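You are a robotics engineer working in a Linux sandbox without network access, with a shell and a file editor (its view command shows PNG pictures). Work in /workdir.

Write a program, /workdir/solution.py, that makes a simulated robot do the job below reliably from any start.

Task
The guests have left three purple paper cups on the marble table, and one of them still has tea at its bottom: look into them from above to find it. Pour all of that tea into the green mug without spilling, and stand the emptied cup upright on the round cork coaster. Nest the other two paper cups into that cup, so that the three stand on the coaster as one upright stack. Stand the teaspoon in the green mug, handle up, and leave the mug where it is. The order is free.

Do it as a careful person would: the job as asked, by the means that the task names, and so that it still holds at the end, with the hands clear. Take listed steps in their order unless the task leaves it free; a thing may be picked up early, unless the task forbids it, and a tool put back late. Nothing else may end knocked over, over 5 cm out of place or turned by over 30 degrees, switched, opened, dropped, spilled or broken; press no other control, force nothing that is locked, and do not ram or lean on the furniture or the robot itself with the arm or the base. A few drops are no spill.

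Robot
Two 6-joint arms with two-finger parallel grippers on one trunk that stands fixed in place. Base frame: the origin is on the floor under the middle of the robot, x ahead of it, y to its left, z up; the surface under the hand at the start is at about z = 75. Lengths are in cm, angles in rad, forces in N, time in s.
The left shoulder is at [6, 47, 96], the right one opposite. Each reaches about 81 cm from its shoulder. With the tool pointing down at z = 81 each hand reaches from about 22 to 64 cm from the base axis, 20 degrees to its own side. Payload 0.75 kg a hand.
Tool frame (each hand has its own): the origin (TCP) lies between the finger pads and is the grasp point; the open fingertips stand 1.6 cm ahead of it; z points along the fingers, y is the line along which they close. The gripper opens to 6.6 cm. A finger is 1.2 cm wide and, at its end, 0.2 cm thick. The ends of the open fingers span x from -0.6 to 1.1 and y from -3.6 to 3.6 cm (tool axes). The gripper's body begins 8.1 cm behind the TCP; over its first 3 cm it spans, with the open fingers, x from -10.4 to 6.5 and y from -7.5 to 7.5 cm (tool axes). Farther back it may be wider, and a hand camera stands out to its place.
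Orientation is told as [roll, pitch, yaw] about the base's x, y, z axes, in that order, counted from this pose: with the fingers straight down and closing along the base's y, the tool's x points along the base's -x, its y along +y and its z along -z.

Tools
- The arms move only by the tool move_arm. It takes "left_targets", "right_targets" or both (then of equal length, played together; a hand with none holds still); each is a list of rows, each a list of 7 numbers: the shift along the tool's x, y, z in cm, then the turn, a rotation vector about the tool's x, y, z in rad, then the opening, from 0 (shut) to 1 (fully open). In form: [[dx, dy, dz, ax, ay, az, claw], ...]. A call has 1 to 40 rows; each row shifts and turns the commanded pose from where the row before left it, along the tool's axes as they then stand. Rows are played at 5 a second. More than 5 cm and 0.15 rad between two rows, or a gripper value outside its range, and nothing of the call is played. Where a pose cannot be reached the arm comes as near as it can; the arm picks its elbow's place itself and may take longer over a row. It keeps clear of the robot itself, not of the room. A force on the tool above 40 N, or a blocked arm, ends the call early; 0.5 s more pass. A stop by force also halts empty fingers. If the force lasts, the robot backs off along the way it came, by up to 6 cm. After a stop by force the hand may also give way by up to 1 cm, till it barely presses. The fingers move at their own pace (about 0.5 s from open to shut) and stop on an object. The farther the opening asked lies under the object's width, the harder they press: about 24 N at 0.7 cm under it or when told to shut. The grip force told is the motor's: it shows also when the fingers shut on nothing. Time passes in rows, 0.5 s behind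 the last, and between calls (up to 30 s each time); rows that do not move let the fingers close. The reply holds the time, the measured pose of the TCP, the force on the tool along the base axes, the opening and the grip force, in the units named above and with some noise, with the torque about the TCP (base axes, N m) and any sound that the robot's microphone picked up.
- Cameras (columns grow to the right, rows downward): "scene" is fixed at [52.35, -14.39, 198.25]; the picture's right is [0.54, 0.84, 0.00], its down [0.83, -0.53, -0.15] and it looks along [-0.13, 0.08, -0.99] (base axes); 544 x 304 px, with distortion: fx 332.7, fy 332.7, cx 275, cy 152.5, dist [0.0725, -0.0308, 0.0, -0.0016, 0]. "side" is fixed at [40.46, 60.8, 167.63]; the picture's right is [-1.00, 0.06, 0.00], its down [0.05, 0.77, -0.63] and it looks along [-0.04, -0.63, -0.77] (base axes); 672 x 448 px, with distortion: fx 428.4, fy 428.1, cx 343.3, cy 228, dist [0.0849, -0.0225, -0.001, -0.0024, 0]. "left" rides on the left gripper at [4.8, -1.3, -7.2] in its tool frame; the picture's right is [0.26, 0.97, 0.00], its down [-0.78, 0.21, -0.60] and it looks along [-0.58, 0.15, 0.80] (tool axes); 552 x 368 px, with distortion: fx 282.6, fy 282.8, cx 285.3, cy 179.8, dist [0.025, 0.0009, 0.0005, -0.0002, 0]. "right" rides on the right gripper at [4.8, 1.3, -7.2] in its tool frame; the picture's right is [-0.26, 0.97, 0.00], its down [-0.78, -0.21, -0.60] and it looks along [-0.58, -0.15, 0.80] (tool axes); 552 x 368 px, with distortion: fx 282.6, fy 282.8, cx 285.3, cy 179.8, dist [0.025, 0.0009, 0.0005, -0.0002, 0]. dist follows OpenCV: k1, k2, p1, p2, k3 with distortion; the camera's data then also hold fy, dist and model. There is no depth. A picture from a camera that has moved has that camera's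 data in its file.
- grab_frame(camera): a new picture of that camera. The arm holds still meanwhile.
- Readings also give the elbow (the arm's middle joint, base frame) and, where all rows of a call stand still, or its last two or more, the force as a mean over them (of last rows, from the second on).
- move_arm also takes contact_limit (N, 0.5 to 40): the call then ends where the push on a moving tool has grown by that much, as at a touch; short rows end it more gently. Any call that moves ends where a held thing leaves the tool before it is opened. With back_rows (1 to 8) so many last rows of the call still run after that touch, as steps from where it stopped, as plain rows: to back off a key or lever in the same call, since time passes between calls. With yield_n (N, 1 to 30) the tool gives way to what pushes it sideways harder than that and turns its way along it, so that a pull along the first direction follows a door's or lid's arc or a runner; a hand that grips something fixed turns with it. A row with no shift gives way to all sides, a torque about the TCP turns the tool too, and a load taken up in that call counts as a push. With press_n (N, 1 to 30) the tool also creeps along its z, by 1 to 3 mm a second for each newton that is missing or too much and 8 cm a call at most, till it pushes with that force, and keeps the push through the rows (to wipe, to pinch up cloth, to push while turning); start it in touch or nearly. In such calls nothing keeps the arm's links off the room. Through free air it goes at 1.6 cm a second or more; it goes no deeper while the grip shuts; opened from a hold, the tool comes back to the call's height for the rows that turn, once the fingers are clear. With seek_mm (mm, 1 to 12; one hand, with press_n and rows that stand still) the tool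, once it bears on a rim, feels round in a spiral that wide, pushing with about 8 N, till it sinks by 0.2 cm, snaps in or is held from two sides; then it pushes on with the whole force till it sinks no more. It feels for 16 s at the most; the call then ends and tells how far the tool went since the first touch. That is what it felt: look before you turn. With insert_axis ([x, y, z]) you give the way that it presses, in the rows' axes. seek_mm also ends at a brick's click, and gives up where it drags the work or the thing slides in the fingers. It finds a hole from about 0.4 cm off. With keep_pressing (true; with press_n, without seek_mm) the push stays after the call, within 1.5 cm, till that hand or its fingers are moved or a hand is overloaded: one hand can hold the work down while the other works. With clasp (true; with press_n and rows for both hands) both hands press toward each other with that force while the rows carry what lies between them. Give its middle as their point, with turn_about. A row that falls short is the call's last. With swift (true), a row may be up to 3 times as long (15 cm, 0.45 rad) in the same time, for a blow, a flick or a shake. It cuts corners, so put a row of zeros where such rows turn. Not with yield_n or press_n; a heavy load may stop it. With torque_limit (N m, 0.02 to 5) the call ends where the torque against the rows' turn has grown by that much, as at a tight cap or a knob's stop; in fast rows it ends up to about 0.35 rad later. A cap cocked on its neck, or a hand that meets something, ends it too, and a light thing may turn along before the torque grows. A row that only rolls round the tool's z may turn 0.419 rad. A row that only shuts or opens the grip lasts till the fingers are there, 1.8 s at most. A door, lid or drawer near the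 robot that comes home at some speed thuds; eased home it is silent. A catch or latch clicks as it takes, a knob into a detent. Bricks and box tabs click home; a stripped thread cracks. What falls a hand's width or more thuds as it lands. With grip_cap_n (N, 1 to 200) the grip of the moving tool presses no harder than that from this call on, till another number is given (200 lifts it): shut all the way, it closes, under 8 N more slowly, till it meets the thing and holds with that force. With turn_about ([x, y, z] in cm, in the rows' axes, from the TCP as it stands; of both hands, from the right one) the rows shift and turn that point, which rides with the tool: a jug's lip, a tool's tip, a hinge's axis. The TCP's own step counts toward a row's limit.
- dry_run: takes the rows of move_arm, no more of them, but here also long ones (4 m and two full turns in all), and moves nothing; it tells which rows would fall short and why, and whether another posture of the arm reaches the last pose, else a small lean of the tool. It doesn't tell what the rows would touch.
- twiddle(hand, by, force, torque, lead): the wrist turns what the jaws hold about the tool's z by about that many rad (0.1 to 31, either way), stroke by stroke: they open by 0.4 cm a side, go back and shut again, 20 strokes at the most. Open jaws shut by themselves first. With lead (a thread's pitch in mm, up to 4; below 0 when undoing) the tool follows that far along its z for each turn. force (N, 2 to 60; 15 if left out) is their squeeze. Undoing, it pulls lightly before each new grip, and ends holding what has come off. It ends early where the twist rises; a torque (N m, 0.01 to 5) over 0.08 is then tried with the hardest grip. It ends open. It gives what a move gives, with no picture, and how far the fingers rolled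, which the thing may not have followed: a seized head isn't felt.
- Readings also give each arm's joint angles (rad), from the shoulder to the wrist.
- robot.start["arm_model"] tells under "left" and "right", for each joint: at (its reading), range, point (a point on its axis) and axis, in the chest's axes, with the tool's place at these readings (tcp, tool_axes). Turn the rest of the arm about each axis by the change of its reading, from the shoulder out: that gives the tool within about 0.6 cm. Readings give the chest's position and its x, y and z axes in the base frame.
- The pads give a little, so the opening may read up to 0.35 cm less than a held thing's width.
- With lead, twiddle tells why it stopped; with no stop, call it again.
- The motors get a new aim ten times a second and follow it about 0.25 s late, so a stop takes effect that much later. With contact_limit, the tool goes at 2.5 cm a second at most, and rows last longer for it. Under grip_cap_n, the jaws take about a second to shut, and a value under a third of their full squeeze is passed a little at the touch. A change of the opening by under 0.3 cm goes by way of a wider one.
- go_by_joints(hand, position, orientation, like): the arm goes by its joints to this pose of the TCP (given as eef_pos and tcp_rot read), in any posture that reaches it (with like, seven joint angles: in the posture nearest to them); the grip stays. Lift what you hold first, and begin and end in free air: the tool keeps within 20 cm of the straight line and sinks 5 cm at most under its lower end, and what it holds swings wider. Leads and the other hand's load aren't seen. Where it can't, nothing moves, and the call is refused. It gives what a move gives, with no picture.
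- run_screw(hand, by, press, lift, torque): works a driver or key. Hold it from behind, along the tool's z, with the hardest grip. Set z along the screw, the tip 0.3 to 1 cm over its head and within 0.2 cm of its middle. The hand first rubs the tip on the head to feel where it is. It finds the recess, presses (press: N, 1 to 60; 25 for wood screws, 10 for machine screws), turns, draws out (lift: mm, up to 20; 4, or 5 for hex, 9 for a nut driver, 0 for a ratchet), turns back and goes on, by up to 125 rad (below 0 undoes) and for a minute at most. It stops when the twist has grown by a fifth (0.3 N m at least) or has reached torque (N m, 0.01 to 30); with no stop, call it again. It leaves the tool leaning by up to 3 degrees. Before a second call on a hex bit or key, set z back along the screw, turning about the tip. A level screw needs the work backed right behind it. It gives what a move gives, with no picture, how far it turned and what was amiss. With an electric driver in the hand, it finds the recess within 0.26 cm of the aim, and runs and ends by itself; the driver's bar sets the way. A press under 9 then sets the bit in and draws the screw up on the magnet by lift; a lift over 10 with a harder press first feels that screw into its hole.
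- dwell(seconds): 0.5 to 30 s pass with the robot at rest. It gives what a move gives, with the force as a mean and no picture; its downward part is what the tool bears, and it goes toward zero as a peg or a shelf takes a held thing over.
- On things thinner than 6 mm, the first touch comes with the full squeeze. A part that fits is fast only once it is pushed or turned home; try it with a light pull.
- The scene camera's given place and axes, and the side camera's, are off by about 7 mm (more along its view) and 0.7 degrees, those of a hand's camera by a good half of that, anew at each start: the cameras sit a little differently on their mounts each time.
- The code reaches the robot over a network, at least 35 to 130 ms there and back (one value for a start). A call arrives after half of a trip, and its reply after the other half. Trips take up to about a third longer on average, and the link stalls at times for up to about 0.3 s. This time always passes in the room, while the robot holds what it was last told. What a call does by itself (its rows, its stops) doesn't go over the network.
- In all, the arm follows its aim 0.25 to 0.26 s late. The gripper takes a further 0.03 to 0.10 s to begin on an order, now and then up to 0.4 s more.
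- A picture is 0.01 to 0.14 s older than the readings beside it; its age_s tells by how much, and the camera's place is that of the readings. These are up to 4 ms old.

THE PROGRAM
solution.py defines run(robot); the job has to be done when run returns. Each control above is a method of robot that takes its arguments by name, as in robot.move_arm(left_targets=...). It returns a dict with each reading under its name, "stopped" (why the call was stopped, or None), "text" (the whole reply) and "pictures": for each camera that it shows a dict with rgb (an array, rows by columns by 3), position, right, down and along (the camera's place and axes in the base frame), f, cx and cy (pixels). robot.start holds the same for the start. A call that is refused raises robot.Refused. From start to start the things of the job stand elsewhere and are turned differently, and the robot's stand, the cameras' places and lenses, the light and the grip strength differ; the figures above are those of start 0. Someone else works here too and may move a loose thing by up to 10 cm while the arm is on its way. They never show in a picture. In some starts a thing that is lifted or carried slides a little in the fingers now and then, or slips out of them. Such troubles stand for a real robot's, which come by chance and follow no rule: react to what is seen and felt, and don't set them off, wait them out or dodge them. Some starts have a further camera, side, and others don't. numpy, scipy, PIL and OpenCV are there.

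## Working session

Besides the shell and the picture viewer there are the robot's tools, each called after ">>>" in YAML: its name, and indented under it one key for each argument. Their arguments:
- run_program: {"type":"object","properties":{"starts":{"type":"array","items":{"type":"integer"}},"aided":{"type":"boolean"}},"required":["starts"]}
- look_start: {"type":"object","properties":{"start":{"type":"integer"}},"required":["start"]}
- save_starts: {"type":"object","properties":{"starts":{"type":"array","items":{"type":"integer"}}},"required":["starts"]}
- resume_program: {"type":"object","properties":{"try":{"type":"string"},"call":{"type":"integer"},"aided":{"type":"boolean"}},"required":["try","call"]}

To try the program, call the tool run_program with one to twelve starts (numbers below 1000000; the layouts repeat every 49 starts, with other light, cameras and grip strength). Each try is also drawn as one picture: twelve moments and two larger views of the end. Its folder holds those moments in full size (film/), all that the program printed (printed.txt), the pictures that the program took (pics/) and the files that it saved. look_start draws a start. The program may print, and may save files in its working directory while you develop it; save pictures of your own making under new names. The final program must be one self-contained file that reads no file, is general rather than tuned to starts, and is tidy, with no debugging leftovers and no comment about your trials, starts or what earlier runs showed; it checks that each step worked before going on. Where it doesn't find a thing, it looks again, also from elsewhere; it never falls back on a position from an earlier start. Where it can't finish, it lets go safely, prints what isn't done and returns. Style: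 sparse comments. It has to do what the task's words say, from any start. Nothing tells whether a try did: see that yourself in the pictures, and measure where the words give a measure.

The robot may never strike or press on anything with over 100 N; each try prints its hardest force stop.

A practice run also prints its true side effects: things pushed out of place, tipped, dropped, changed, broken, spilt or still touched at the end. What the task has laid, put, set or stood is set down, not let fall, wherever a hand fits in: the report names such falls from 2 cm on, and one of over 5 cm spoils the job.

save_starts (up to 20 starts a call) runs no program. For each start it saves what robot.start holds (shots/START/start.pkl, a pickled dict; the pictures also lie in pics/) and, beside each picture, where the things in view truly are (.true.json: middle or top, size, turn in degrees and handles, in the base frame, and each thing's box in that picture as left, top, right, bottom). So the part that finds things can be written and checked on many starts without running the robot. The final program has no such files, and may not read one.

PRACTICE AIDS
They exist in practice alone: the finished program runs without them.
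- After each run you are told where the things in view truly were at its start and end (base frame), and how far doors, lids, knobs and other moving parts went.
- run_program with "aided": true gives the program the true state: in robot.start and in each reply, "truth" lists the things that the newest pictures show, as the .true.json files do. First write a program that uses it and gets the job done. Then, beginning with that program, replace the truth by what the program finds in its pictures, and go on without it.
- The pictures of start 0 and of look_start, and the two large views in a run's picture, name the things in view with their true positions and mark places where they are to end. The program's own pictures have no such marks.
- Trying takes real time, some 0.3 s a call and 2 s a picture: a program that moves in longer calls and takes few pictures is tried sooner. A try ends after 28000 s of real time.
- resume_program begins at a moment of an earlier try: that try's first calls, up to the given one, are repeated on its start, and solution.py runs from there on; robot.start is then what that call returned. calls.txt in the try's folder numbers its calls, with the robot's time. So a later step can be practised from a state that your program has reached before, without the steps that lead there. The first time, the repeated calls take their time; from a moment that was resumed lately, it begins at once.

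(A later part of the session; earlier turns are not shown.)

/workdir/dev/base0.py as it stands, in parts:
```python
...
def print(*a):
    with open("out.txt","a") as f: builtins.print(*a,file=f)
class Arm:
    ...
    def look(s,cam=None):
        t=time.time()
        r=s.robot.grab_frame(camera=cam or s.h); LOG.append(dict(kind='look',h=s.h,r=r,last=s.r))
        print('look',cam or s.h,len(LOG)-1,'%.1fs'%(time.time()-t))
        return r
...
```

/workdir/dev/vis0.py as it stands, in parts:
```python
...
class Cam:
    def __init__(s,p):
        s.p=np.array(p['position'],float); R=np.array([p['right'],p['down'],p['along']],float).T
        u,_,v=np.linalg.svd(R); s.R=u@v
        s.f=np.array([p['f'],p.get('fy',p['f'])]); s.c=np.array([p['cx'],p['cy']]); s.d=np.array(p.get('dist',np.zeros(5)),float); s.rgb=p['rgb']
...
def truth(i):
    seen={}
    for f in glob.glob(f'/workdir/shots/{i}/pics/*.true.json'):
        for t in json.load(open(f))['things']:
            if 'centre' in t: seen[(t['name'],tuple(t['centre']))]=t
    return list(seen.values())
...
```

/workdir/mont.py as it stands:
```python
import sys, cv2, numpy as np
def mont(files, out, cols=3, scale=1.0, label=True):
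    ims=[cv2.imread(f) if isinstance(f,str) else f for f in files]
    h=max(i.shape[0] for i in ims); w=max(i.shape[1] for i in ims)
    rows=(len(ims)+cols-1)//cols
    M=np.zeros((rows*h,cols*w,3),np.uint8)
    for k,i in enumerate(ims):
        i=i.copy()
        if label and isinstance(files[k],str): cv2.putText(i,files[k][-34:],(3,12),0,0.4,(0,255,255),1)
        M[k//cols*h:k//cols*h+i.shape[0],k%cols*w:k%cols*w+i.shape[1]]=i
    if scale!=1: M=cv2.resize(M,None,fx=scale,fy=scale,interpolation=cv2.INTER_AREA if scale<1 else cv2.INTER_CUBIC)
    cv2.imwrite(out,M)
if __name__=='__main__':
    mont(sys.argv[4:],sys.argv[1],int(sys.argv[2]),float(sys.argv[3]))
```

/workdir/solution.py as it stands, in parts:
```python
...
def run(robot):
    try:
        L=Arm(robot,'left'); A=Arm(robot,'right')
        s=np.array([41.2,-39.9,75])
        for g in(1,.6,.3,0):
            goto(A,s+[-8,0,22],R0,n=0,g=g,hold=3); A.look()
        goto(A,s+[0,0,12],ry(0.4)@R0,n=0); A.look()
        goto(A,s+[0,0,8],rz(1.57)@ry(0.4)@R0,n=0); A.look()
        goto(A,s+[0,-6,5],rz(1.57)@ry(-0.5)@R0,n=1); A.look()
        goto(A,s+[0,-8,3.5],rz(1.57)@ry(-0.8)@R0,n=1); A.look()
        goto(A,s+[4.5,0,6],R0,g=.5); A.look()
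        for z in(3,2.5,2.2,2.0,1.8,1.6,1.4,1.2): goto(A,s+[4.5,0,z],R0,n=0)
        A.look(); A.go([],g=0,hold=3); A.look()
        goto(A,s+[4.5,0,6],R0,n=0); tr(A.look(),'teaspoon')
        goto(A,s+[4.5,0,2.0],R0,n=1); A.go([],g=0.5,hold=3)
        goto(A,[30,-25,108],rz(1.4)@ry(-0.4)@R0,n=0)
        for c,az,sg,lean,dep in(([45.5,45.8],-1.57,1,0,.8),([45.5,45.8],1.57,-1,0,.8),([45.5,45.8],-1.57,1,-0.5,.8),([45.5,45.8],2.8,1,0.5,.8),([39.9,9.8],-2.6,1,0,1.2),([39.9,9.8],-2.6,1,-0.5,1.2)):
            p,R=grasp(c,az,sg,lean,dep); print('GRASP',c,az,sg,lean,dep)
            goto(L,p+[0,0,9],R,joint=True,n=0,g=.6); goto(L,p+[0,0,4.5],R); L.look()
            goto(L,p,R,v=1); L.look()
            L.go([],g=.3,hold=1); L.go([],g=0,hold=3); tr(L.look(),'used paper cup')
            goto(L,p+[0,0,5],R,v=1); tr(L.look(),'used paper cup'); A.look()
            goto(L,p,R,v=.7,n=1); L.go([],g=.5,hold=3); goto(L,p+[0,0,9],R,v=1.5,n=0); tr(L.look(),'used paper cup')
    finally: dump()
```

View /workdir/v/a.png

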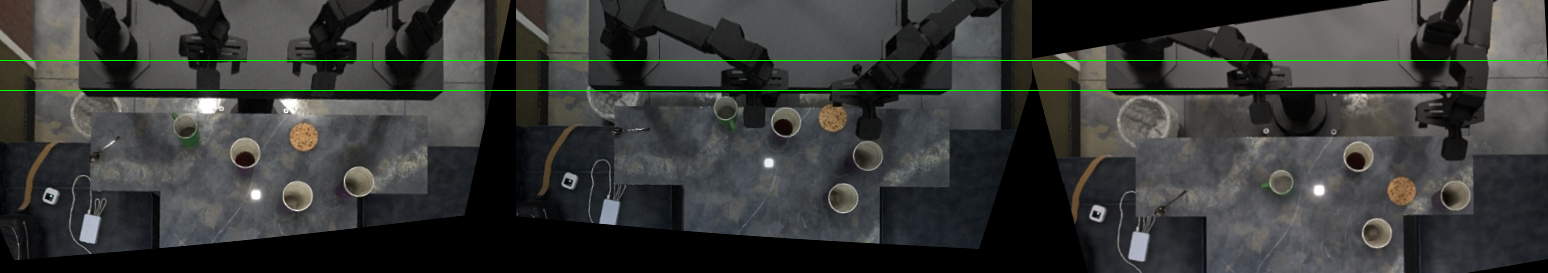

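```bash
cd /workdir; mkdir -p src; cat > src/1_geometry.py <<'E'
"""Pour the tea into the mug, nest the paper cups on the coaster, stand the spoon in the mug.

Lengths are in cm, angles in rad and poses are 4x4 matrices. The arms and the cameras are
calibrated against each other on the round edges of the cups, the mug and the coaster.
"""
from collections import namedtuple
from itertools import product

import cv2
import numpy as np
from scipy.ndimage import map_coordinates
from scipy.spatial.transform import Rotation

X, Y, Z = 0, 1, 2
UP = np.array([0.0, 0.0, 1.0])
TABLE = 75.0
WORK_AREA = np.array([[20.0, -68.0], [80.0, 72.0]])
PLATFORM_FRONT, PLATFORM_TOP = 19.7, 83.5

Ring = namedtuple("Ring", "radius bead height")
RINGS = {"cup": Ring(4.46, 0.19, 15.31), "mug": Ring(3.74, 0.1, 9.4), "coaster": Ring(4.8, 0.27, 0.33)}
CUP_HEIGHT, CUP_FOOT, CUP_TAPER = 15.5, 2.88, 0.1
MUG_HEIGHT, MUG_RADIUS, MUG_HANDLE_REACH = 9.5, 3.9, 7.7
COASTER_HEIGHT = 0.6

SIDE = {"left": -1, "right": 1}
UPPER_ARM, ELBOW_OFFSET, FOREARM, WRIST_TO_TCP = 30.0, 6.0, 30.0, 19.97
JOINT_MIN = np.array([-1.9, -1.3, 0.45, -2.9, 0.25, -2.93])
JOINT_MAX = np.array([1.9, 1.15, 2.7, 2.9, 2.08, 2.93])
FULL_OPENING, FINGERTIP = 6.6, 1.6


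class Setback(Exception):
    """A step did not work out; it may be tried again after a fresh look."""


# ---------------------------------------------------------------- geometry

def turn(axis, angle):
    angle = np.asarray(angle, float)
    i, j = (axis + 1) % 3, (axis + 2) % 3
    pose = np.zeros(angle.shape + (4, 4)) + np.eye(4)
    pose[..., i, i] = pose[..., j, j] = np.cos(angle)
    pose[..., j, i] = np.sin(angle)
    pose[..., i, j] = -pose[..., j, i]
    return pose


def vector(*parts):
    return np.stack(np.broadcast_arrays(*parts), -1).astype(float)


def at(point):
    pose = np.zeros(np.shape(point)[:-1] + (4, 4)) + np.eye(4)
    pose[..., :3, 3] = point
    return pose


def shift(x, y, z):
    return at(vector(x, y, z))


def nudge(step):
    """Poses from shifts and rotation vectors."""
    pose = at(step[..., :3])
    turns = Rotation.from_rotvec(np.array(step[..., 3:]).reshape(-1, 3))
    pose[..., :3, :3] = turns.as_matrix().reshape(step.shape[:-1] + (3, 3))
    return pose


def rotation_vector(pose):
    turns = Rotation.from_matrix(np.array(pose[..., :3, :3]).reshape(-1, 3, 3))
    return turns.as_rotvec().reshape(pose.shape[:-2] + (3,))


def origin(pose):
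    return pose[..., :3, 3]


def apply(pose, points):
    return points @ np.swapaxes(pose[..., :3, :3], -1, -2) + pose[..., None, :3, 3]


def inverse(pose):
    return np.linalg.inv(pose)


def length(v):
    return np.linalg.norm(v, axis=-1)


def unit(v):
    return v / (length(v)[..., None] + 1e-9)


def around(count):
    return np.arange(count) * 2 * np.pi / count


def circle(radius, z, count=16):
    return vector(radius * np.cos(around(count)), radius * np.sin(around(count)), z)


def grid(*axes):
    return np.stack(np.meshgrid(*axes, indexing="ij"), -1).reshape(-1, len(axes)).astype(float)


def span(reach, step):
    count = int(reach / step)
    return np.arange(-count, count + 1) * step


def cup_radius(z):
    return CUP_FOOT + CUP_TAPER * z


def shoulder(hand):
    return np.array([6.0, -47.0 * SIDE[hand], 96.0])


def links(hand, q):
    """Poses of the upper arm, the forearm and the tool."""
    s = SIDE[hand]
    upper = at(shoulder(hand)) @ turn(Z, s * q[..., 0]) @ turn(Y, q[..., 1])
    fore = upper @ shift(ELBOW_OFFSET, 0, UPPER_ARM) @ turn(Y, q[..., 2])
    wrist = turn(Z, s * q[..., 3]) @ turn(Y, q[..., 4]) @ turn(Z, s * q[..., 5])
    return upper, fore, fore @ shift(0, 0, FOREARM) @ wrist @ shift(0, 0, WRIST_TO_TCP)


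def tool_pose(hand, q):
    return links(hand, q)[2]


def joints_for(hand, pose):
    """Joint angles for tool poses; beyond reach the elbow comes out under its limit."""
    s = SIDE[hand]
    wrist = origin(pose) - WRIST_TO_TCP * pose[..., :3, Z] - shoulder(hand)
    upper, skew = np.hypot(ELBOW_OFFSET, UPPER_ARM), np.arctan2(ELBOW_OFFSET, UPPER_ARM)
    heading = np.arctan2(wrist[..., Y], wrist[..., X])
    bend = np.arccos(np.clip((length(wrist) ** 2 - upper ** 2 - FOREARM ** 2) / (2 * upper * FOREARM), -1, 1))
    pitch = (np.arctan2(length(wrist[..., :2]), wrist[..., Z])
             - np.arctan2(FOREARM * np.sin(bend), upper + FOREARM * np.cos(bend)))
    rest = turn(Y, -pitch - bend) @ turn(Z, -heading) @ pose
    return vector(s * heading, pitch - skew, bend + skew, s * np.arctan2(rest[..., 1, 2], rest[..., 0, 2]),
                  np.arccos(np.clip(rest[..., 2, 2], -1, 1)), s * np.arctan2(rest[..., 2, 1], -rest[..., 2, 0]))

E
cat > src/2_vision.py <<'E'

# ---------------------------------------------------------------- vision

Fit = namedtuple("Fit", "pose covariance seen support")
CHANNELS = {
    "light": lambda r, g, b: (r + g) / 2,
    "cork": lambda r, g, b: 200 * (r - b) / (r + b + 30),
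    "purple": lambda r, g, b: 450 * (r + b - 2 * g) / (r + g + b + 60),
    "green": lambda r, g, b: 200 * (g - np.maximum(r, b)) / (g + 30),
    "tea": lambda r, g, b: 200 * (r - np.maximum(g, b)) / (r + 12),
}


def camera_pose(picture):
    u, _, vt = np.linalg.svd(np.array([picture["right"], picture["down"], picture["along"]], float).T)
    pose = at(np.asarray(picture["position"], float))
    pose[:3, :3] = u @ vt
    return pose


def sample(image, pixels):
    return map_coordinates(image, [pixels[..., 1], pixels[..., 0]], order=1, mode="nearest")


class View:
    """A picture, where it was taken from, and which parts of it are known to be blocked."""

    def __init__(self, camera, picture):
        self.camera = camera
        self.rgb = np.asarray(picture["rgb"], np.float32)
        self.told_pose = self.pose = camera_pose(picture)
        self.focal = np.array([picture["f"], picture.get("fy", picture["f"])], float)
        self.centre = np.array([picture["cx"], picture["cy"]], float)
        self.distortion = picture.get("dist", np.zeros(5))
        self.blocked = np.zeros(self.rgb.shape[:2], np.uint8)
        self.channels = {}

    @property
    def eye(self):
        return origin(self.pose)

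    def channel(self, name, blur=0.7):
        key = name, round(blur, 1)
        if key not in self.channels:
            self.channels[key] = CHANNELS[name](*cv2.split(cv2.GaussianBlur(self.rgb, (0, 0), key[1])))
        return self.channels[key]

    def depth(self, points):
        return (points - self.eye) @ self.pose[:3, Z]

    def pixels_per_cm(self, points):
        return self.focal[0] / np.maximum(self.depth(points), 5.0)

    def project(self, points):
        local = (points - self.eye) @ self.pose[:3, :3]
        x, y = (local[..., i] / np.maximum(local[..., Z], 0.3) for i in (X, Y))
        k1, k2, p1, p2, k3 = self.distortion
        r2 = np.minimum(x * x + y * y, 2.0)
        gain = 1 + r2 * (k1 + r2 * (k2 + r2 * k3)) + 2 * (p1 * y + p2 * x) * (r2 < 2)
        return vector(x * gain + p2 * r2, y * gain + p1 * r2) * self.focal + self.centre

    def shows(self, points):
        u, v = np.moveaxis(np.rint(self.project(points)).astype(int), -1, 0)
        rows, columns = self.blocked.shape
        inside = (u > 2) & (u < columns - 3) & (v > 2) & (v < rows - 3) & (self.depth(points) > 1)
        return inside & (self.blocked[v * inside, u * inside] == 0)

    def block(self, corners):
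        corners = corners[self.depth(corners) > 0.3]
        if len(corners) > 2:
            cv2.fillConvexPoly(self.blocked, cv2.convexHull(np.rint(self.project(corners)).astype(np.int32)), 1)

    def values(self, name, points, blur=0.7):
        return sample(self.channel(name, blur), self.project(points[self.shows(points)]))


def outline(view, kind, poses, count, with_wall):
    """Outline points of a round thing at poses of its foot, and their outward normals in the picture.

    The first `count` points lie on its ring, the others on the edge of a cup's purple wall.
    """
    ring = RINGS[kind]
    eye = apply(inverse(poses), view.eye[None])
    points = circle(ring.radius, ring.height, count)
    out = unit(np.cross(points - eye, np.cross(UP, circle(1, 0, count)))) * np.sign(eye[..., 2:] - ring.height)
    points = points + ring.bead * out
    if with_wall:
        side, foot = count // 4, count // 6
        sweep = np.r_[-np.ones(side), np.linspace(-0.8, 0.8, foot), np.ones(side)]
        z = np.r_[np.linspace(1, 12, side), np.zeros(foot), np.linspace(1, 12, side)]
        half = np.arccos(np.clip(cup_radius(eye[..., Z]) / length(eye[..., :2]), -1, 1))
        angle = np.arctan2(eye[..., Y], eye[..., X]) + half * sweep
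        radial = vector(np.cos(angle), np.sin(angle), 0)
        wall = radial * cup_radius(z)[:, None] + z[:, None] * UP
        wall_out = np.where(z[:, None] > 0, radial - CUP_TAPER * UP, np.cross(wall - eye, np.cross(UP, radial)))
        points, out = np.concatenate([points, wall], -2), np.concatenate([out, unit(wall_out)], -2)
    normals = unit((out @ np.swapaxes(poses[..., :3, :3], -1, -2) @ view.pose[:3, :3])[..., :2])
    return apply(poses, points), normals


def edge_profile(view, kind, pixels, count, blur):
    """Channel values at pixels shaped (..., outline point, position across the edge, 2)."""
    ring = sample(view.channel("cork" if kind == "coaster" else "light", blur), pixels[..., :count, :, :])
    if pixels.shape[-3] == count:
        return ring
    return np.concatenate([ring, sample(view.channel("purple", max(blur, 1.5)), pixels[..., count:, :, :])], -2)


def score_poses(view, kind, poses, with_wall=False):
    count = 24
    points, normals = outline(view, kind, poses, count, with_wall)
    blur = float(np.clip(np.round(0.25 * np.median(view.pixels_per_cm(points))), 0.8, 6))
    pixels = view.project(points)[..., None, :] + normals[..., None, :] * np.array([[-1.3], [1.3]]) * blur
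    profile = edge_profile(view, kind, pixels, count, blur)
    shown = view.shows(points)
    contrast = np.clip(profile[..., 0] - profile[..., 1], -25, 25) * shown
    return contrast.sum(-1) / np.sqrt(shown.shape[-1] * np.maximum(shown.sum(-1), 8))


def refine(view, kind, pose, slack, with_wall=False):
    """Pull an outline onto the picture's edges. The slack is in the frame of its ring."""
    count = 96
    to_ring = shift(0, 0, RINGS[kind].height)
    probes = np.vstack([np.zeros(6), np.diag([0.01] * 3 + [0.001] * 3)])
    prior = np.diag(1 / np.square(slack))
    step = np.zeros(6)
    for reach in (0.8, 0.6, 0.4, 0.3, 0.2, 0.2):
        points, normals = outline(view, kind, pose @ to_ring @ nudge(step + probes) @ inverse(to_ring),
                                  count, with_wall)
        pixels, normal, scale = view.project(points), normals[0], view.pixels_per_cm(points[0])
        offsets = np.maximum(reach * scale, 2.0)[:, None] * np.linspace(-1, 1, 33)
        inner, outer = (edge_profile(view, kind, pixels[0][:, None] + normal[:, None] * (offsets + d)[..., None],
                                     count, 0.7 if scale.mean() < 12 else 1.2) for d in (-1, 1))
        drop = inner - outer
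        best = np.argmax(drop * (1 - 0.3 * np.linspace(-1, 1, 33) ** 2), 1)[:, None]
        miss, strength = (np.take_along_axis(a, best, 1)[:, 0] for a in (offsets, drop))
        shown = view.shows(points[0])
        usable = shown & (strength > 6)
        tolerance = np.maximum(0.8, 0.08 * scale)
        jacobian = ((pixels[1:] - pixels[0]) * normal).sum(-1).T / probes.sum(0)
        change = np.zeros(6)
        for _ in range(5):
            weight = usable / (1 + ((miss - jacobian @ change) / (3 * reach * tolerance)) ** 2)
            information = jacobian.T * weight @ jacobian + prior
            change = np.linalg.solve(information, jacobian.T @ (weight * miss) - prior @ step)
        step = step + change
    agreeing = usable & (np.abs(miss - jacobian @ change) < tolerance)
    return Fit(pose @ to_ring @ nudge(step) @ inverse(to_ring), np.linalg.inv(information),
               shown.mean(), agreeing.sum() / max(shown.sum(), 1))


def looks_like(view, kind, pose):
    ring = RINGS[kind]

    def level(name, points, share=50):
        values = view.values(name, apply(pose, points))
        return np.percentile(values, share) if len(values) > 5 else np.nan

    inside = np.vstack([circle(f * ring.radius, ring.height, 32) for f in (0.6, 0.75, 0.9)])
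    if kind == "coaster":
        return level("cork", inside, 25) > 40 and level("light", inside, 15) > 45
    rim = circle(ring.radius - 0.1, ring.height, 48)
    if not (level("cork", rim) < 35 and level("light", rim, 70) > 65 and level("light", inside, 25) < 225):
        return False
    if kind == "mug":
        body = np.vstack([circle(r, z, 96) for r, z in ((4, 2), (4, 5), (5, 8), (6, 8))])
        return level("green", body, 98.5) > 25
    return True


def find_ring(view, kind, foot, reach, rise=0.0, avoid=(), most=1):
    """Fits of upright things with their foot within `reach` sideways and `rise` in height of a point."""
    across = span(reach, 0.45 if reach < 20 else 0.7)
    feet = foot + grid(across, across, span(rise, 1.2))
    feet = feet[length(feet[:, :2] - foot[:2]) <= reach]
    feet = feet[((feet[:, :2] > WORK_AREA[0] - rise) & (feet[:, :2] < WORK_AREA[1] + rise)).all(1)]
    for other in avoid:
        feet = feet[length(feet[:, :2] - other[:2]) > 6]
    feet = feet[view.shows(feet[:, None] + circle(RINGS[kind].radius, RINGS[kind].height, 12)).mean(1) > 0.25]
    if not len(feet):
        return []
    scores = score_poses(view, kind, at(feet))
    slack = (3, 3, 3, 0.15, 0.15, 1e-3) if view.camera in SIDE else (3, 3, 3, 0.03, 0.03, 1e-3)
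    fits = []
    for _ in range(2 * most + (2 if reach < 20 else 8)):
        best = np.argmax(scores)
        if scores[best] < 6 or len(fits) == most:
            break
        fit = refine(view, kind, at(feet[best]), slack)
        found = origin(fit.pose)
        height_doubt = rise + 0.8 + 4e-4 * length(found - view.eye) * abs(view.eye[Z] - found[Z])
        good = (fit.seen > 0.3 and fit.support > 0.85 - 0.2 * fit.seen and abs(found[Z] - foot[Z]) < height_doubt
                and fit.pose[Z, Z] > 0.97 and looks_like(view, kind, fit.pose))
        if good:
            fits.append(fit)
        scores[length(feet[:, :2] - feet[best, :2]) < (7 if good else 1.5)] = 0
    return fits


def tea_share(view, foot, mouth):
    """The share of a vessel's floor, as far as it is seen through its mouth, that looks like tea."""
    floor = foot + np.vstack([circle(r, 1.5) for r in (0.7, 1.4, 2.1)])
    through = floor + (view.eye - floor) * ((mouth.height - 1.5) / (view.eye[Z] - floor[:, 2:]))
    floor = floor[length(through[:, :2] - foot[:2]) < mouth.radius - 0.5]
    redness, light = view.values("tea", floor, 1.5), view.values("light", floor, 1.5)
    return np.mean((redness > 50) & (light < 90)) if len(redness) > 15 else None

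E
cat > src/4_survey.py <<'E'

# ---------------------------------------------------------------- calibration

Sighting = namedtuple("Sighting", "joints mark seen whitening")


class Survey:
    """Joint offsets, camera mounts and ring positions that together explain all sightings best."""

    def __init__(self, start):
        self.values, self.expected, self.doubt = np.zeros(0), np.zeros(0), np.zeros(0)
        self.covariance = np.zeros((0, 0))
        self.mounts, self.mount_error, self.joint_error, self.sightings = {}, {}, {}, {}
        for hand in SIDE:
            self.joint_error[hand] = self.add_unknowns(
                np.zeros(10), np.radians([1.6, 0.8, 0.9, 3.0, 2.2, 1.8, 0.4, 0.4, 0.5, 0.5]))
        for camera, picture in start["pictures"].items():
            self.mounts[camera] = camera_pose(picture)
            doubt = [0.6, 0.6, 1.0] + [0.01] * 3
            if camera in SIDE:
                self.mounts[camera] = inverse(read_pose(start, camera)) @ self.mounts[camera]
                doubt = [0.27] * 3 + [0.005] * 3
            self.mount_error[camera] = self.add_unknowns(np.zeros(6), doubt)
            self.sightings[camera] = []

    def add_unknowns(self, expected, doubt):
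        old = len(self.values)
        self.values, self.expected = np.r_[self.values, expected], np.r_[self.expected, expected]
        self.doubt = np.r_[self.doubt, doubt]
        covariance = np.diag(self.doubt ** 2)
        covariance[:old, :old] = self.covariance
        self.covariance = covariance
        return np.arange(old, len(self.values))

    def add_mark(self, point, doubt, height_doubt):
        return self.add_unknowns(point, [doubt, doubt, height_doubt])

    def joint_offsets(self, hand, q, values=None):
        """True joint angles less the read ones: a zero error and a sag under gravity."""
        error = (self.values if values is None else values)[..., self.joint_error[hand]]
        fore = q[..., 1] + q[..., 2]
        levers = vector(0, np.sin(q[..., 1]), np.sin(fore + q[..., 4] * np.cos(q[..., 3])) / 2,
                        np.sin(fore) * np.sin(q[..., 3]) * np.sin(q[..., 4]),
                        np.sin(fore) * np.cos(q[..., 3]) * np.cos(q[..., 4]) + np.cos(fore) * np.sin(q[..., 4]), 0)
        return error[..., :6] + levers * error[..., [6, 6, 7, 8, 9, 9]]

    def joints_of(self, view):
        if view.camera not in SIDE:
            return np.zeros(6)
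        return joints_for(view.camera, view.told_pose @ inverse(self.mounts[view.camera]))

    def camera_at(self, camera, q, values):
        pose = self.mounts[camera] @ nudge(values[..., self.mount_error[camera]])
        return tool_pose(camera, q + self.joint_offsets(camera, q, values)) @ pose if camera in SIDE else pose

    def correct(self, view):
        view.pose = self.camera_at(view.camera, self.joints_of(view), self.values)

    def predict(self, camera, q, marks):
        """Ring centres and the upright direction in the camera's axes, with their derivatives."""
        used = np.unique(np.r_[self.mount_error[camera], self.joint_error.get(camera, marks[0]), marks.ravel()])
        values = (self.values + 1e-5 * np.vstack([0 * self.values, np.eye(len(self.values))[used]]))
        poses = self.camera_at(camera, q, values[:, None])
        centres = np.einsum("...i,...ij->...j", values[:, marks] - origin(poses), poses[..., :3, :3])
        seen = np.concatenate(np.broadcast_arrays(centres, poses[..., Z, :3]), -1)
        jacobian = np.zeros(seen.shape[1:] + self.values.shape)
        jacobian[..., used] = np.moveaxis(seen[1:] - seen[0], 0, -1) / 1e-5
        return seen[0], jacobian

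    def forecast(self, view, mark):
        seen, jacobian = self.predict(view.camera, self.joints_of(view)[None], mark[None])
        return seen[0, :3], jacobian[0, :3] @ self.covariance @ jacobian[0, :3].T

    @staticmethod
    def measurement(view, kind, fit):
        ring = inverse(view.pose) @ fit.pose @ shift(0, 0, RINGS[kind].height)
        centre, distance = origin(ring), length(origin(ring))
        spread = np.zeros((6, 6))
        spread[:3, :3], spread[3:, 3], spread[3:, 4] = ring[:3, :3], -ring[:3, Y], ring[:3, X]
        across = 0.06 + 0.001 * distance if view.camera in SIDE else 0.1
        covariance = spread @ fit.covariance @ spread.T
        covariance += np.diag([across ** 2] * 3 + [0.02 ** 2 if view.camera in SIDE else 1] * 3)
        covariance[:3, :3] += np.outer(centre, centre) * (0.003 + 2.5e-4 * distance) ** 2
        return np.r_[centre, ring[:3, Z]], covariance

    def surprise(self, view, kind, fit, mark):
        """How many standard deviations a fit lies from its mark."""
        (expected, doubt), (seen, noise) = self.forecast(view, mark), self.measurement(view, kind, fit)
        miss = seen[:3] - expected
        return np.sqrt(miss @ np.linalg.solve(doubt + noise[:3, :3], miss))

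    def add_sighting(self, view, kind, fit, mark):
        seen, covariance = self.measurement(view, kind, fit)
        whitening = np.linalg.inv(np.linalg.cholesky(covariance))
        self.sightings[view.camera].append(Sighting(self.joints_of(view), mark, seen, whitening))
        self.adjust(trusted=view.camera)
        self.adjust()
        self.correct(view)

    def adjust(self, trusted=None):
        """One robust Gauss-Newton step; the newest sighting of the trusted camera gets full weight."""
        information = np.diag(self.doubt ** -2.0)
        pull = information @ (self.expected - self.values)
        for camera, sightings in self.sightings.items():
            if not sightings:
                continue
            q, marks, seen, whitening = map(np.array, zip(*sightings))
            predicted, jacobian = self.predict(camera, q, marks)
            miss = (whitening @ (seen - predicted)[..., None])[..., 0]
            weight = 1 / np.sqrt(1 + (miss ** 2).sum(1) / 16)
            if camera == trusted:
                weight[-1] = 1
            rows = (weight[:, None, None] * whitening @ jacobian).reshape(-1, len(self.values))
            information += rows.T @ rows
            pull += rows.T @ (weight[:, None] * miss).ravel()
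        self.covariance = np.linalg.inv(information)
        self.values = self.values + self.covariance @ pull


def read_pose(reply, hand):
    roll, pitch, yaw = reply[hand + "_tcp_rot"]
    return at(np.array(reply[hand + "_eef_pos"])) @ turn(Z, yaw) @ turn(Y, pitch) @ turn(X, roll) @ turn(Y, np.pi)

E
cat > dev/t_scene.py <<'E'
import sys,time; sys.path+=['dev','.']
from vis0 import truth; import pickle
from mont import mont
for f in('1_geometry','2_vision','4_survey'): exec(open(f'src/{f}.py').read())
KN={'used paper cup':'cup','mug':'mug','coaster':'coaster'}
def tfeet(T): return [(KN[t['name']],np.r_[np.array(t['centre'][:2])-(1.85*np.array([np.cos(np.radians(t['yaw'])),np.sin(np.radians(t['yaw']))]) if t['name']=='mug' else 0),75]) for t in T if t['name'] in KN and 'centre' in t]
if __name__=='__main__':
  for st in range(20):
    s=pickle.load(open(f'shots/{st}/start.pkl','rb')); T=tfeet(truth(st))
    for cam in('scene','side'):
        v=View(cam,s['pictures'][cam]); t=time.time(); o=[]
        for kind,n in(('cup',4),('mug',2),('coaster',2)):
            for f in find_ring(v,kind,np.array([50,0,75.]),80,most=n):
                c=apply(f.pose,np.array([[0,0,RINGS[kind].height]]))[0]; c=v.eye+(c-v.eye)*(75+RINGS[kind].height-v.eye[2])/(c[2]-v.eye[2])
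                o.append('%s %.1f/%.0f/%.2f'%(kind[:3],min([length(c[:2]-p[:2]) for k,p in T if k==kind]+[99]),f.pose[2,3]-75,f.support))
        print(st,cam,'%.1fs'%(time.time()-t),' '.join(o))
E
python3 dev/t_scene.py
```

```text
0 scene 1.1s cup 0.2/2/0.98 cup 0.1/2/1.00 cup 0.1/3/1.00 coa 0.2/4/1.00
0 side 1.0s cup 1.1/1/1.00 cup 1.1/1/1.00 cup 1.0/0/1.00 mug 1.1/2/1.00 coa 1.1/2/1.00
1 scene 1.1s cup 1.2/1/1.00 cup 1.2/2/1.00 cup 1.4/1/1.00 mug 1.0/4/1.00 coa 1.7/1/1.00
1 side 1.0s cup 0.5/1/1.00 cup 0.7/2/0.96 cup 0.6/1/1.00 mug 0.8/4/1.00 coa 0.7/3/1.00
2 scene 1.0s cup 1.6/3/1.00 cup 1.9/3/1.00 cup 1.9/4/1.00 mug 1.8/6/1.00 coa 2.1/5/1.00
2 side 0.7s cup 0.8/1/1.00 cup 1.0/2/0.98 cup 0.6/1/1.00 mug 1.0/3/1.00 coa 1.0/3/1.00
3 scene 1.0s cup 2.2/3/1.00 cup 1.9/3/0.88 cup 2.1/2/1.00 mug 2.0/6/1.00
3 side 1.0s cup 0.1/1/1.00 cup 0.3/1/1.00 cup 0.1/0/1.00 mug 0.4/3/1.00 coa 0.2/1/1.00
4 scene 1.0s cup 0.4/2/1.00 cup 0.3/2/1.00 cup 0.3/2/0.69 mug 0.6/5/1.00 coa 0.4/5/0.99
4 side 1.1s cup 0.9/1/1.00 cup 0.3/1/0.99 cup 0.9/2/0.90 mug 1.4/3/1.00 coa 0.5/3/0.95
5 scene 1.0s cup 0.5/4/1.00 cup 0.8/4/1.00 cup 0.7/4/1.00 cup 75.6/2/0.70
5 side 0.7s cup 0.7/1/1.00 cup 0.7/1/1.00 cup 0.7/1/1.00 mug 0.7/4/0.95 coa 0.7/3/1.00
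6 scene 0.8s cup 1.5/1/1.00 cup 1.3/2/1.00 cup 1.4/2/1.00 coa 1.2/1/1.00
6 side 0.8s cup 0.3/1/1.00 cup 0.4/1/1.00 cup 0.5/1/1.00 mug 0.4/2/0.76 coa 0.3/2/1.00
7 scene 0.8s cup 1.8/1/1.00 cup 2.0/2/1.00 cup 1.7/2/1.00 coa 2.2/3/1.00
7 side 0.7s cup 0.4/1/1.00 cup 0.5/1/1.00 cup 0.4/1/1.00 mug 0.6/3/1.00 coa 0.5/3/1.00
8 scene 0.8s cup 0.9/2/1.00 cup 0.7/1/1.00 cup 0.9/1/1.00 mug 0.9/5/1.00 coa 0.9/3/1.00
8 side 0.8s cup 1.6/1/1.00 cup 1.2/1/1.00 cup 1.3/1/1.00 mug 1.8/3/1.00 coa 1.3/2/1.00
9 scene 0.7s cup 2.3/4/1.00 cup 2.3/5/1.00 cup 72.3/-0/0.75 cup 2.9/5/1.00 coa 2.7/6/1.00
9 side 0.8s cup 0.2/1/1.00 cup 0.4/1/1.00 cup 0.4/1/1.00 mug 0.6/2/1.00 coa 0.4/1/1.00
10 scene 0.8s cup 1.5/3/1.00 cup 1.2/3/1.00 cup 1.7/3/1.00 mug 1.9/6/1.00 coa 1.5/5/1.00
10 side 0.7s cup 0.5/1/1.00 cup 0.7/1/1.00 cup 0.5/1/1.00 mug 0.8/3/1.00 coa 0.6/2/1.00
11 scene 0.9s cup 1.4/3/1.00 cup 1.4/4/1.00 coa 1.2/4/1.00
11 side 0.7s cup 1.2/1/1.00 cup 1.8/2/0.98 cup 1.4/1/1.00 mug 2.0/3/1.00 coa 1.4/2/0.94
12 scene 1.1s cup 1.0/2/1.00 cup 0.8/1/1.00 cup 0.9/1/1.00 mug 1.0/4/1.00 coa 99.0/3/1.00
12 side 1.2s cup 0.3/3/1.00 cup 0.4/2/1.00 cup 0.2/2/1.00 mug 0.4/5/1.00 coa 99.0/5/1.00
13 scene 1.0s cup 1.4/2/1.00 cup 1.5/1/1.00 cup 1.4/1/1.00 mug 1.5/4/1.00 coa 1.6/2/1.00
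13 side 0.7s cup 2.5/2/1.00 cup 2.5/2/1.00 cup 2.0/1/1.00 coa 2.5/3/1.00
14 scene 0.7s cup 1.8/1/1.00 cup 1.7/1/1.00 cup 1.5/2/1.00 mug 1.3/4/0.84 coa 1.8/2/0.99
14 side 0.8s cup 0.6/2/1.00 cup 0.3/1/1.00 cup 0.3/1/0.99 mug 0.6/4/1.00 coa 0.3/1/0.86
15 scene 0.8s cup 1.5/3/1.00 cup 1.3/3/1.00 cup 1.8/4/0.99 mug 1.3/6/1.00 coa 1.8/5/1.00
15 side 0.8s cup 0.3/3/1.00 cup 0.2/2/1.00 cup 55.9/-1/0.74 cup 0.4/3/1.00 mug 0.4/4/1.00 coa 0.2/3/1.00
16 scene 0.8s cup 0.7/2/1.00 cup 0.6/3/1.00 cup 0.5/3/0.96 mug 0.8/5/0.92 coa 0.7/4/1.00
16 side 0.8s cup 0.1/1/1.00 cup 0.3/0/0.99 cup 0.3/1/0.86 mug 0.3/3/1.00 coa 0.4/1/1.00
17 scene 1.1s cup 0.8/3/1.00 cup 0.9/3/1.00 cup 0.9/1/0.85 mug 0.8/6/1.00 coa 0.8/4/1.00
17 side 0.8s cup 1.0/-0/1.00 cup 1.4/0/1.00 cup 1.2/-1/0.89 mug 1.5/2/1.00 coa 1.4/0/1.00
18 scene 0.7s cup 1.4/4/1.00 cup 1.7/2/0.83 cup 1.4/4/1.00 mug 1.3/6/1.00 coa 1.8/5/1.00
18 side 0.7s cup 0.6/0/1.00 cup 0.5/1/1.00 mug 0.7/2/1.00 coa 0.6/1/1.00
19 scene 0.7s cup 0.3/2/1.00 cup 0.5/3/1.00 cup 0.4/3/1.00 mug 0.7/5/1.00 coa 0.6/3/1.00
19 side 0.8s cup 0.3/1/1.00 cup 0.2/1/1.00 cup 0.1/1/1.00 mug 0.4/3/1.00 coa 0.2/1/1.00
```

```bash
cd /workdir; cat > /tmp/a.py <<'E'
import sys; sys.path+=['dev','.']
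from t_scene import *
ims=[]
for cam in('scene','right'):
  for st in range(20):
    s=pickle.load(open(f'shots/{st}/start.pkl','rb')); t=[t for t in truth(st) if t['name']=='teaspoon'][0]
    v=View(cam,s['pictures'][cam]); a,b=span(8,.125),span(13,.125)
    P=apply(at(t['centre'])@turn(Z,np.radians(t['yaw'])),grid(a,b,[0])[:,[1,0,2]]).reshape(len(a),len(b),3); uv=v.project(P).astype(np.float32)
    ims.append(np.clip(cv2.remap(v.rgb[...,::-1],uv[...,0],uv[...,1],1)*1.4,0,255).astype(np.uint8))
mont(ims,'v/a.png',8)
E
python3 /tmp/a.py
```

```text
(no output)
```

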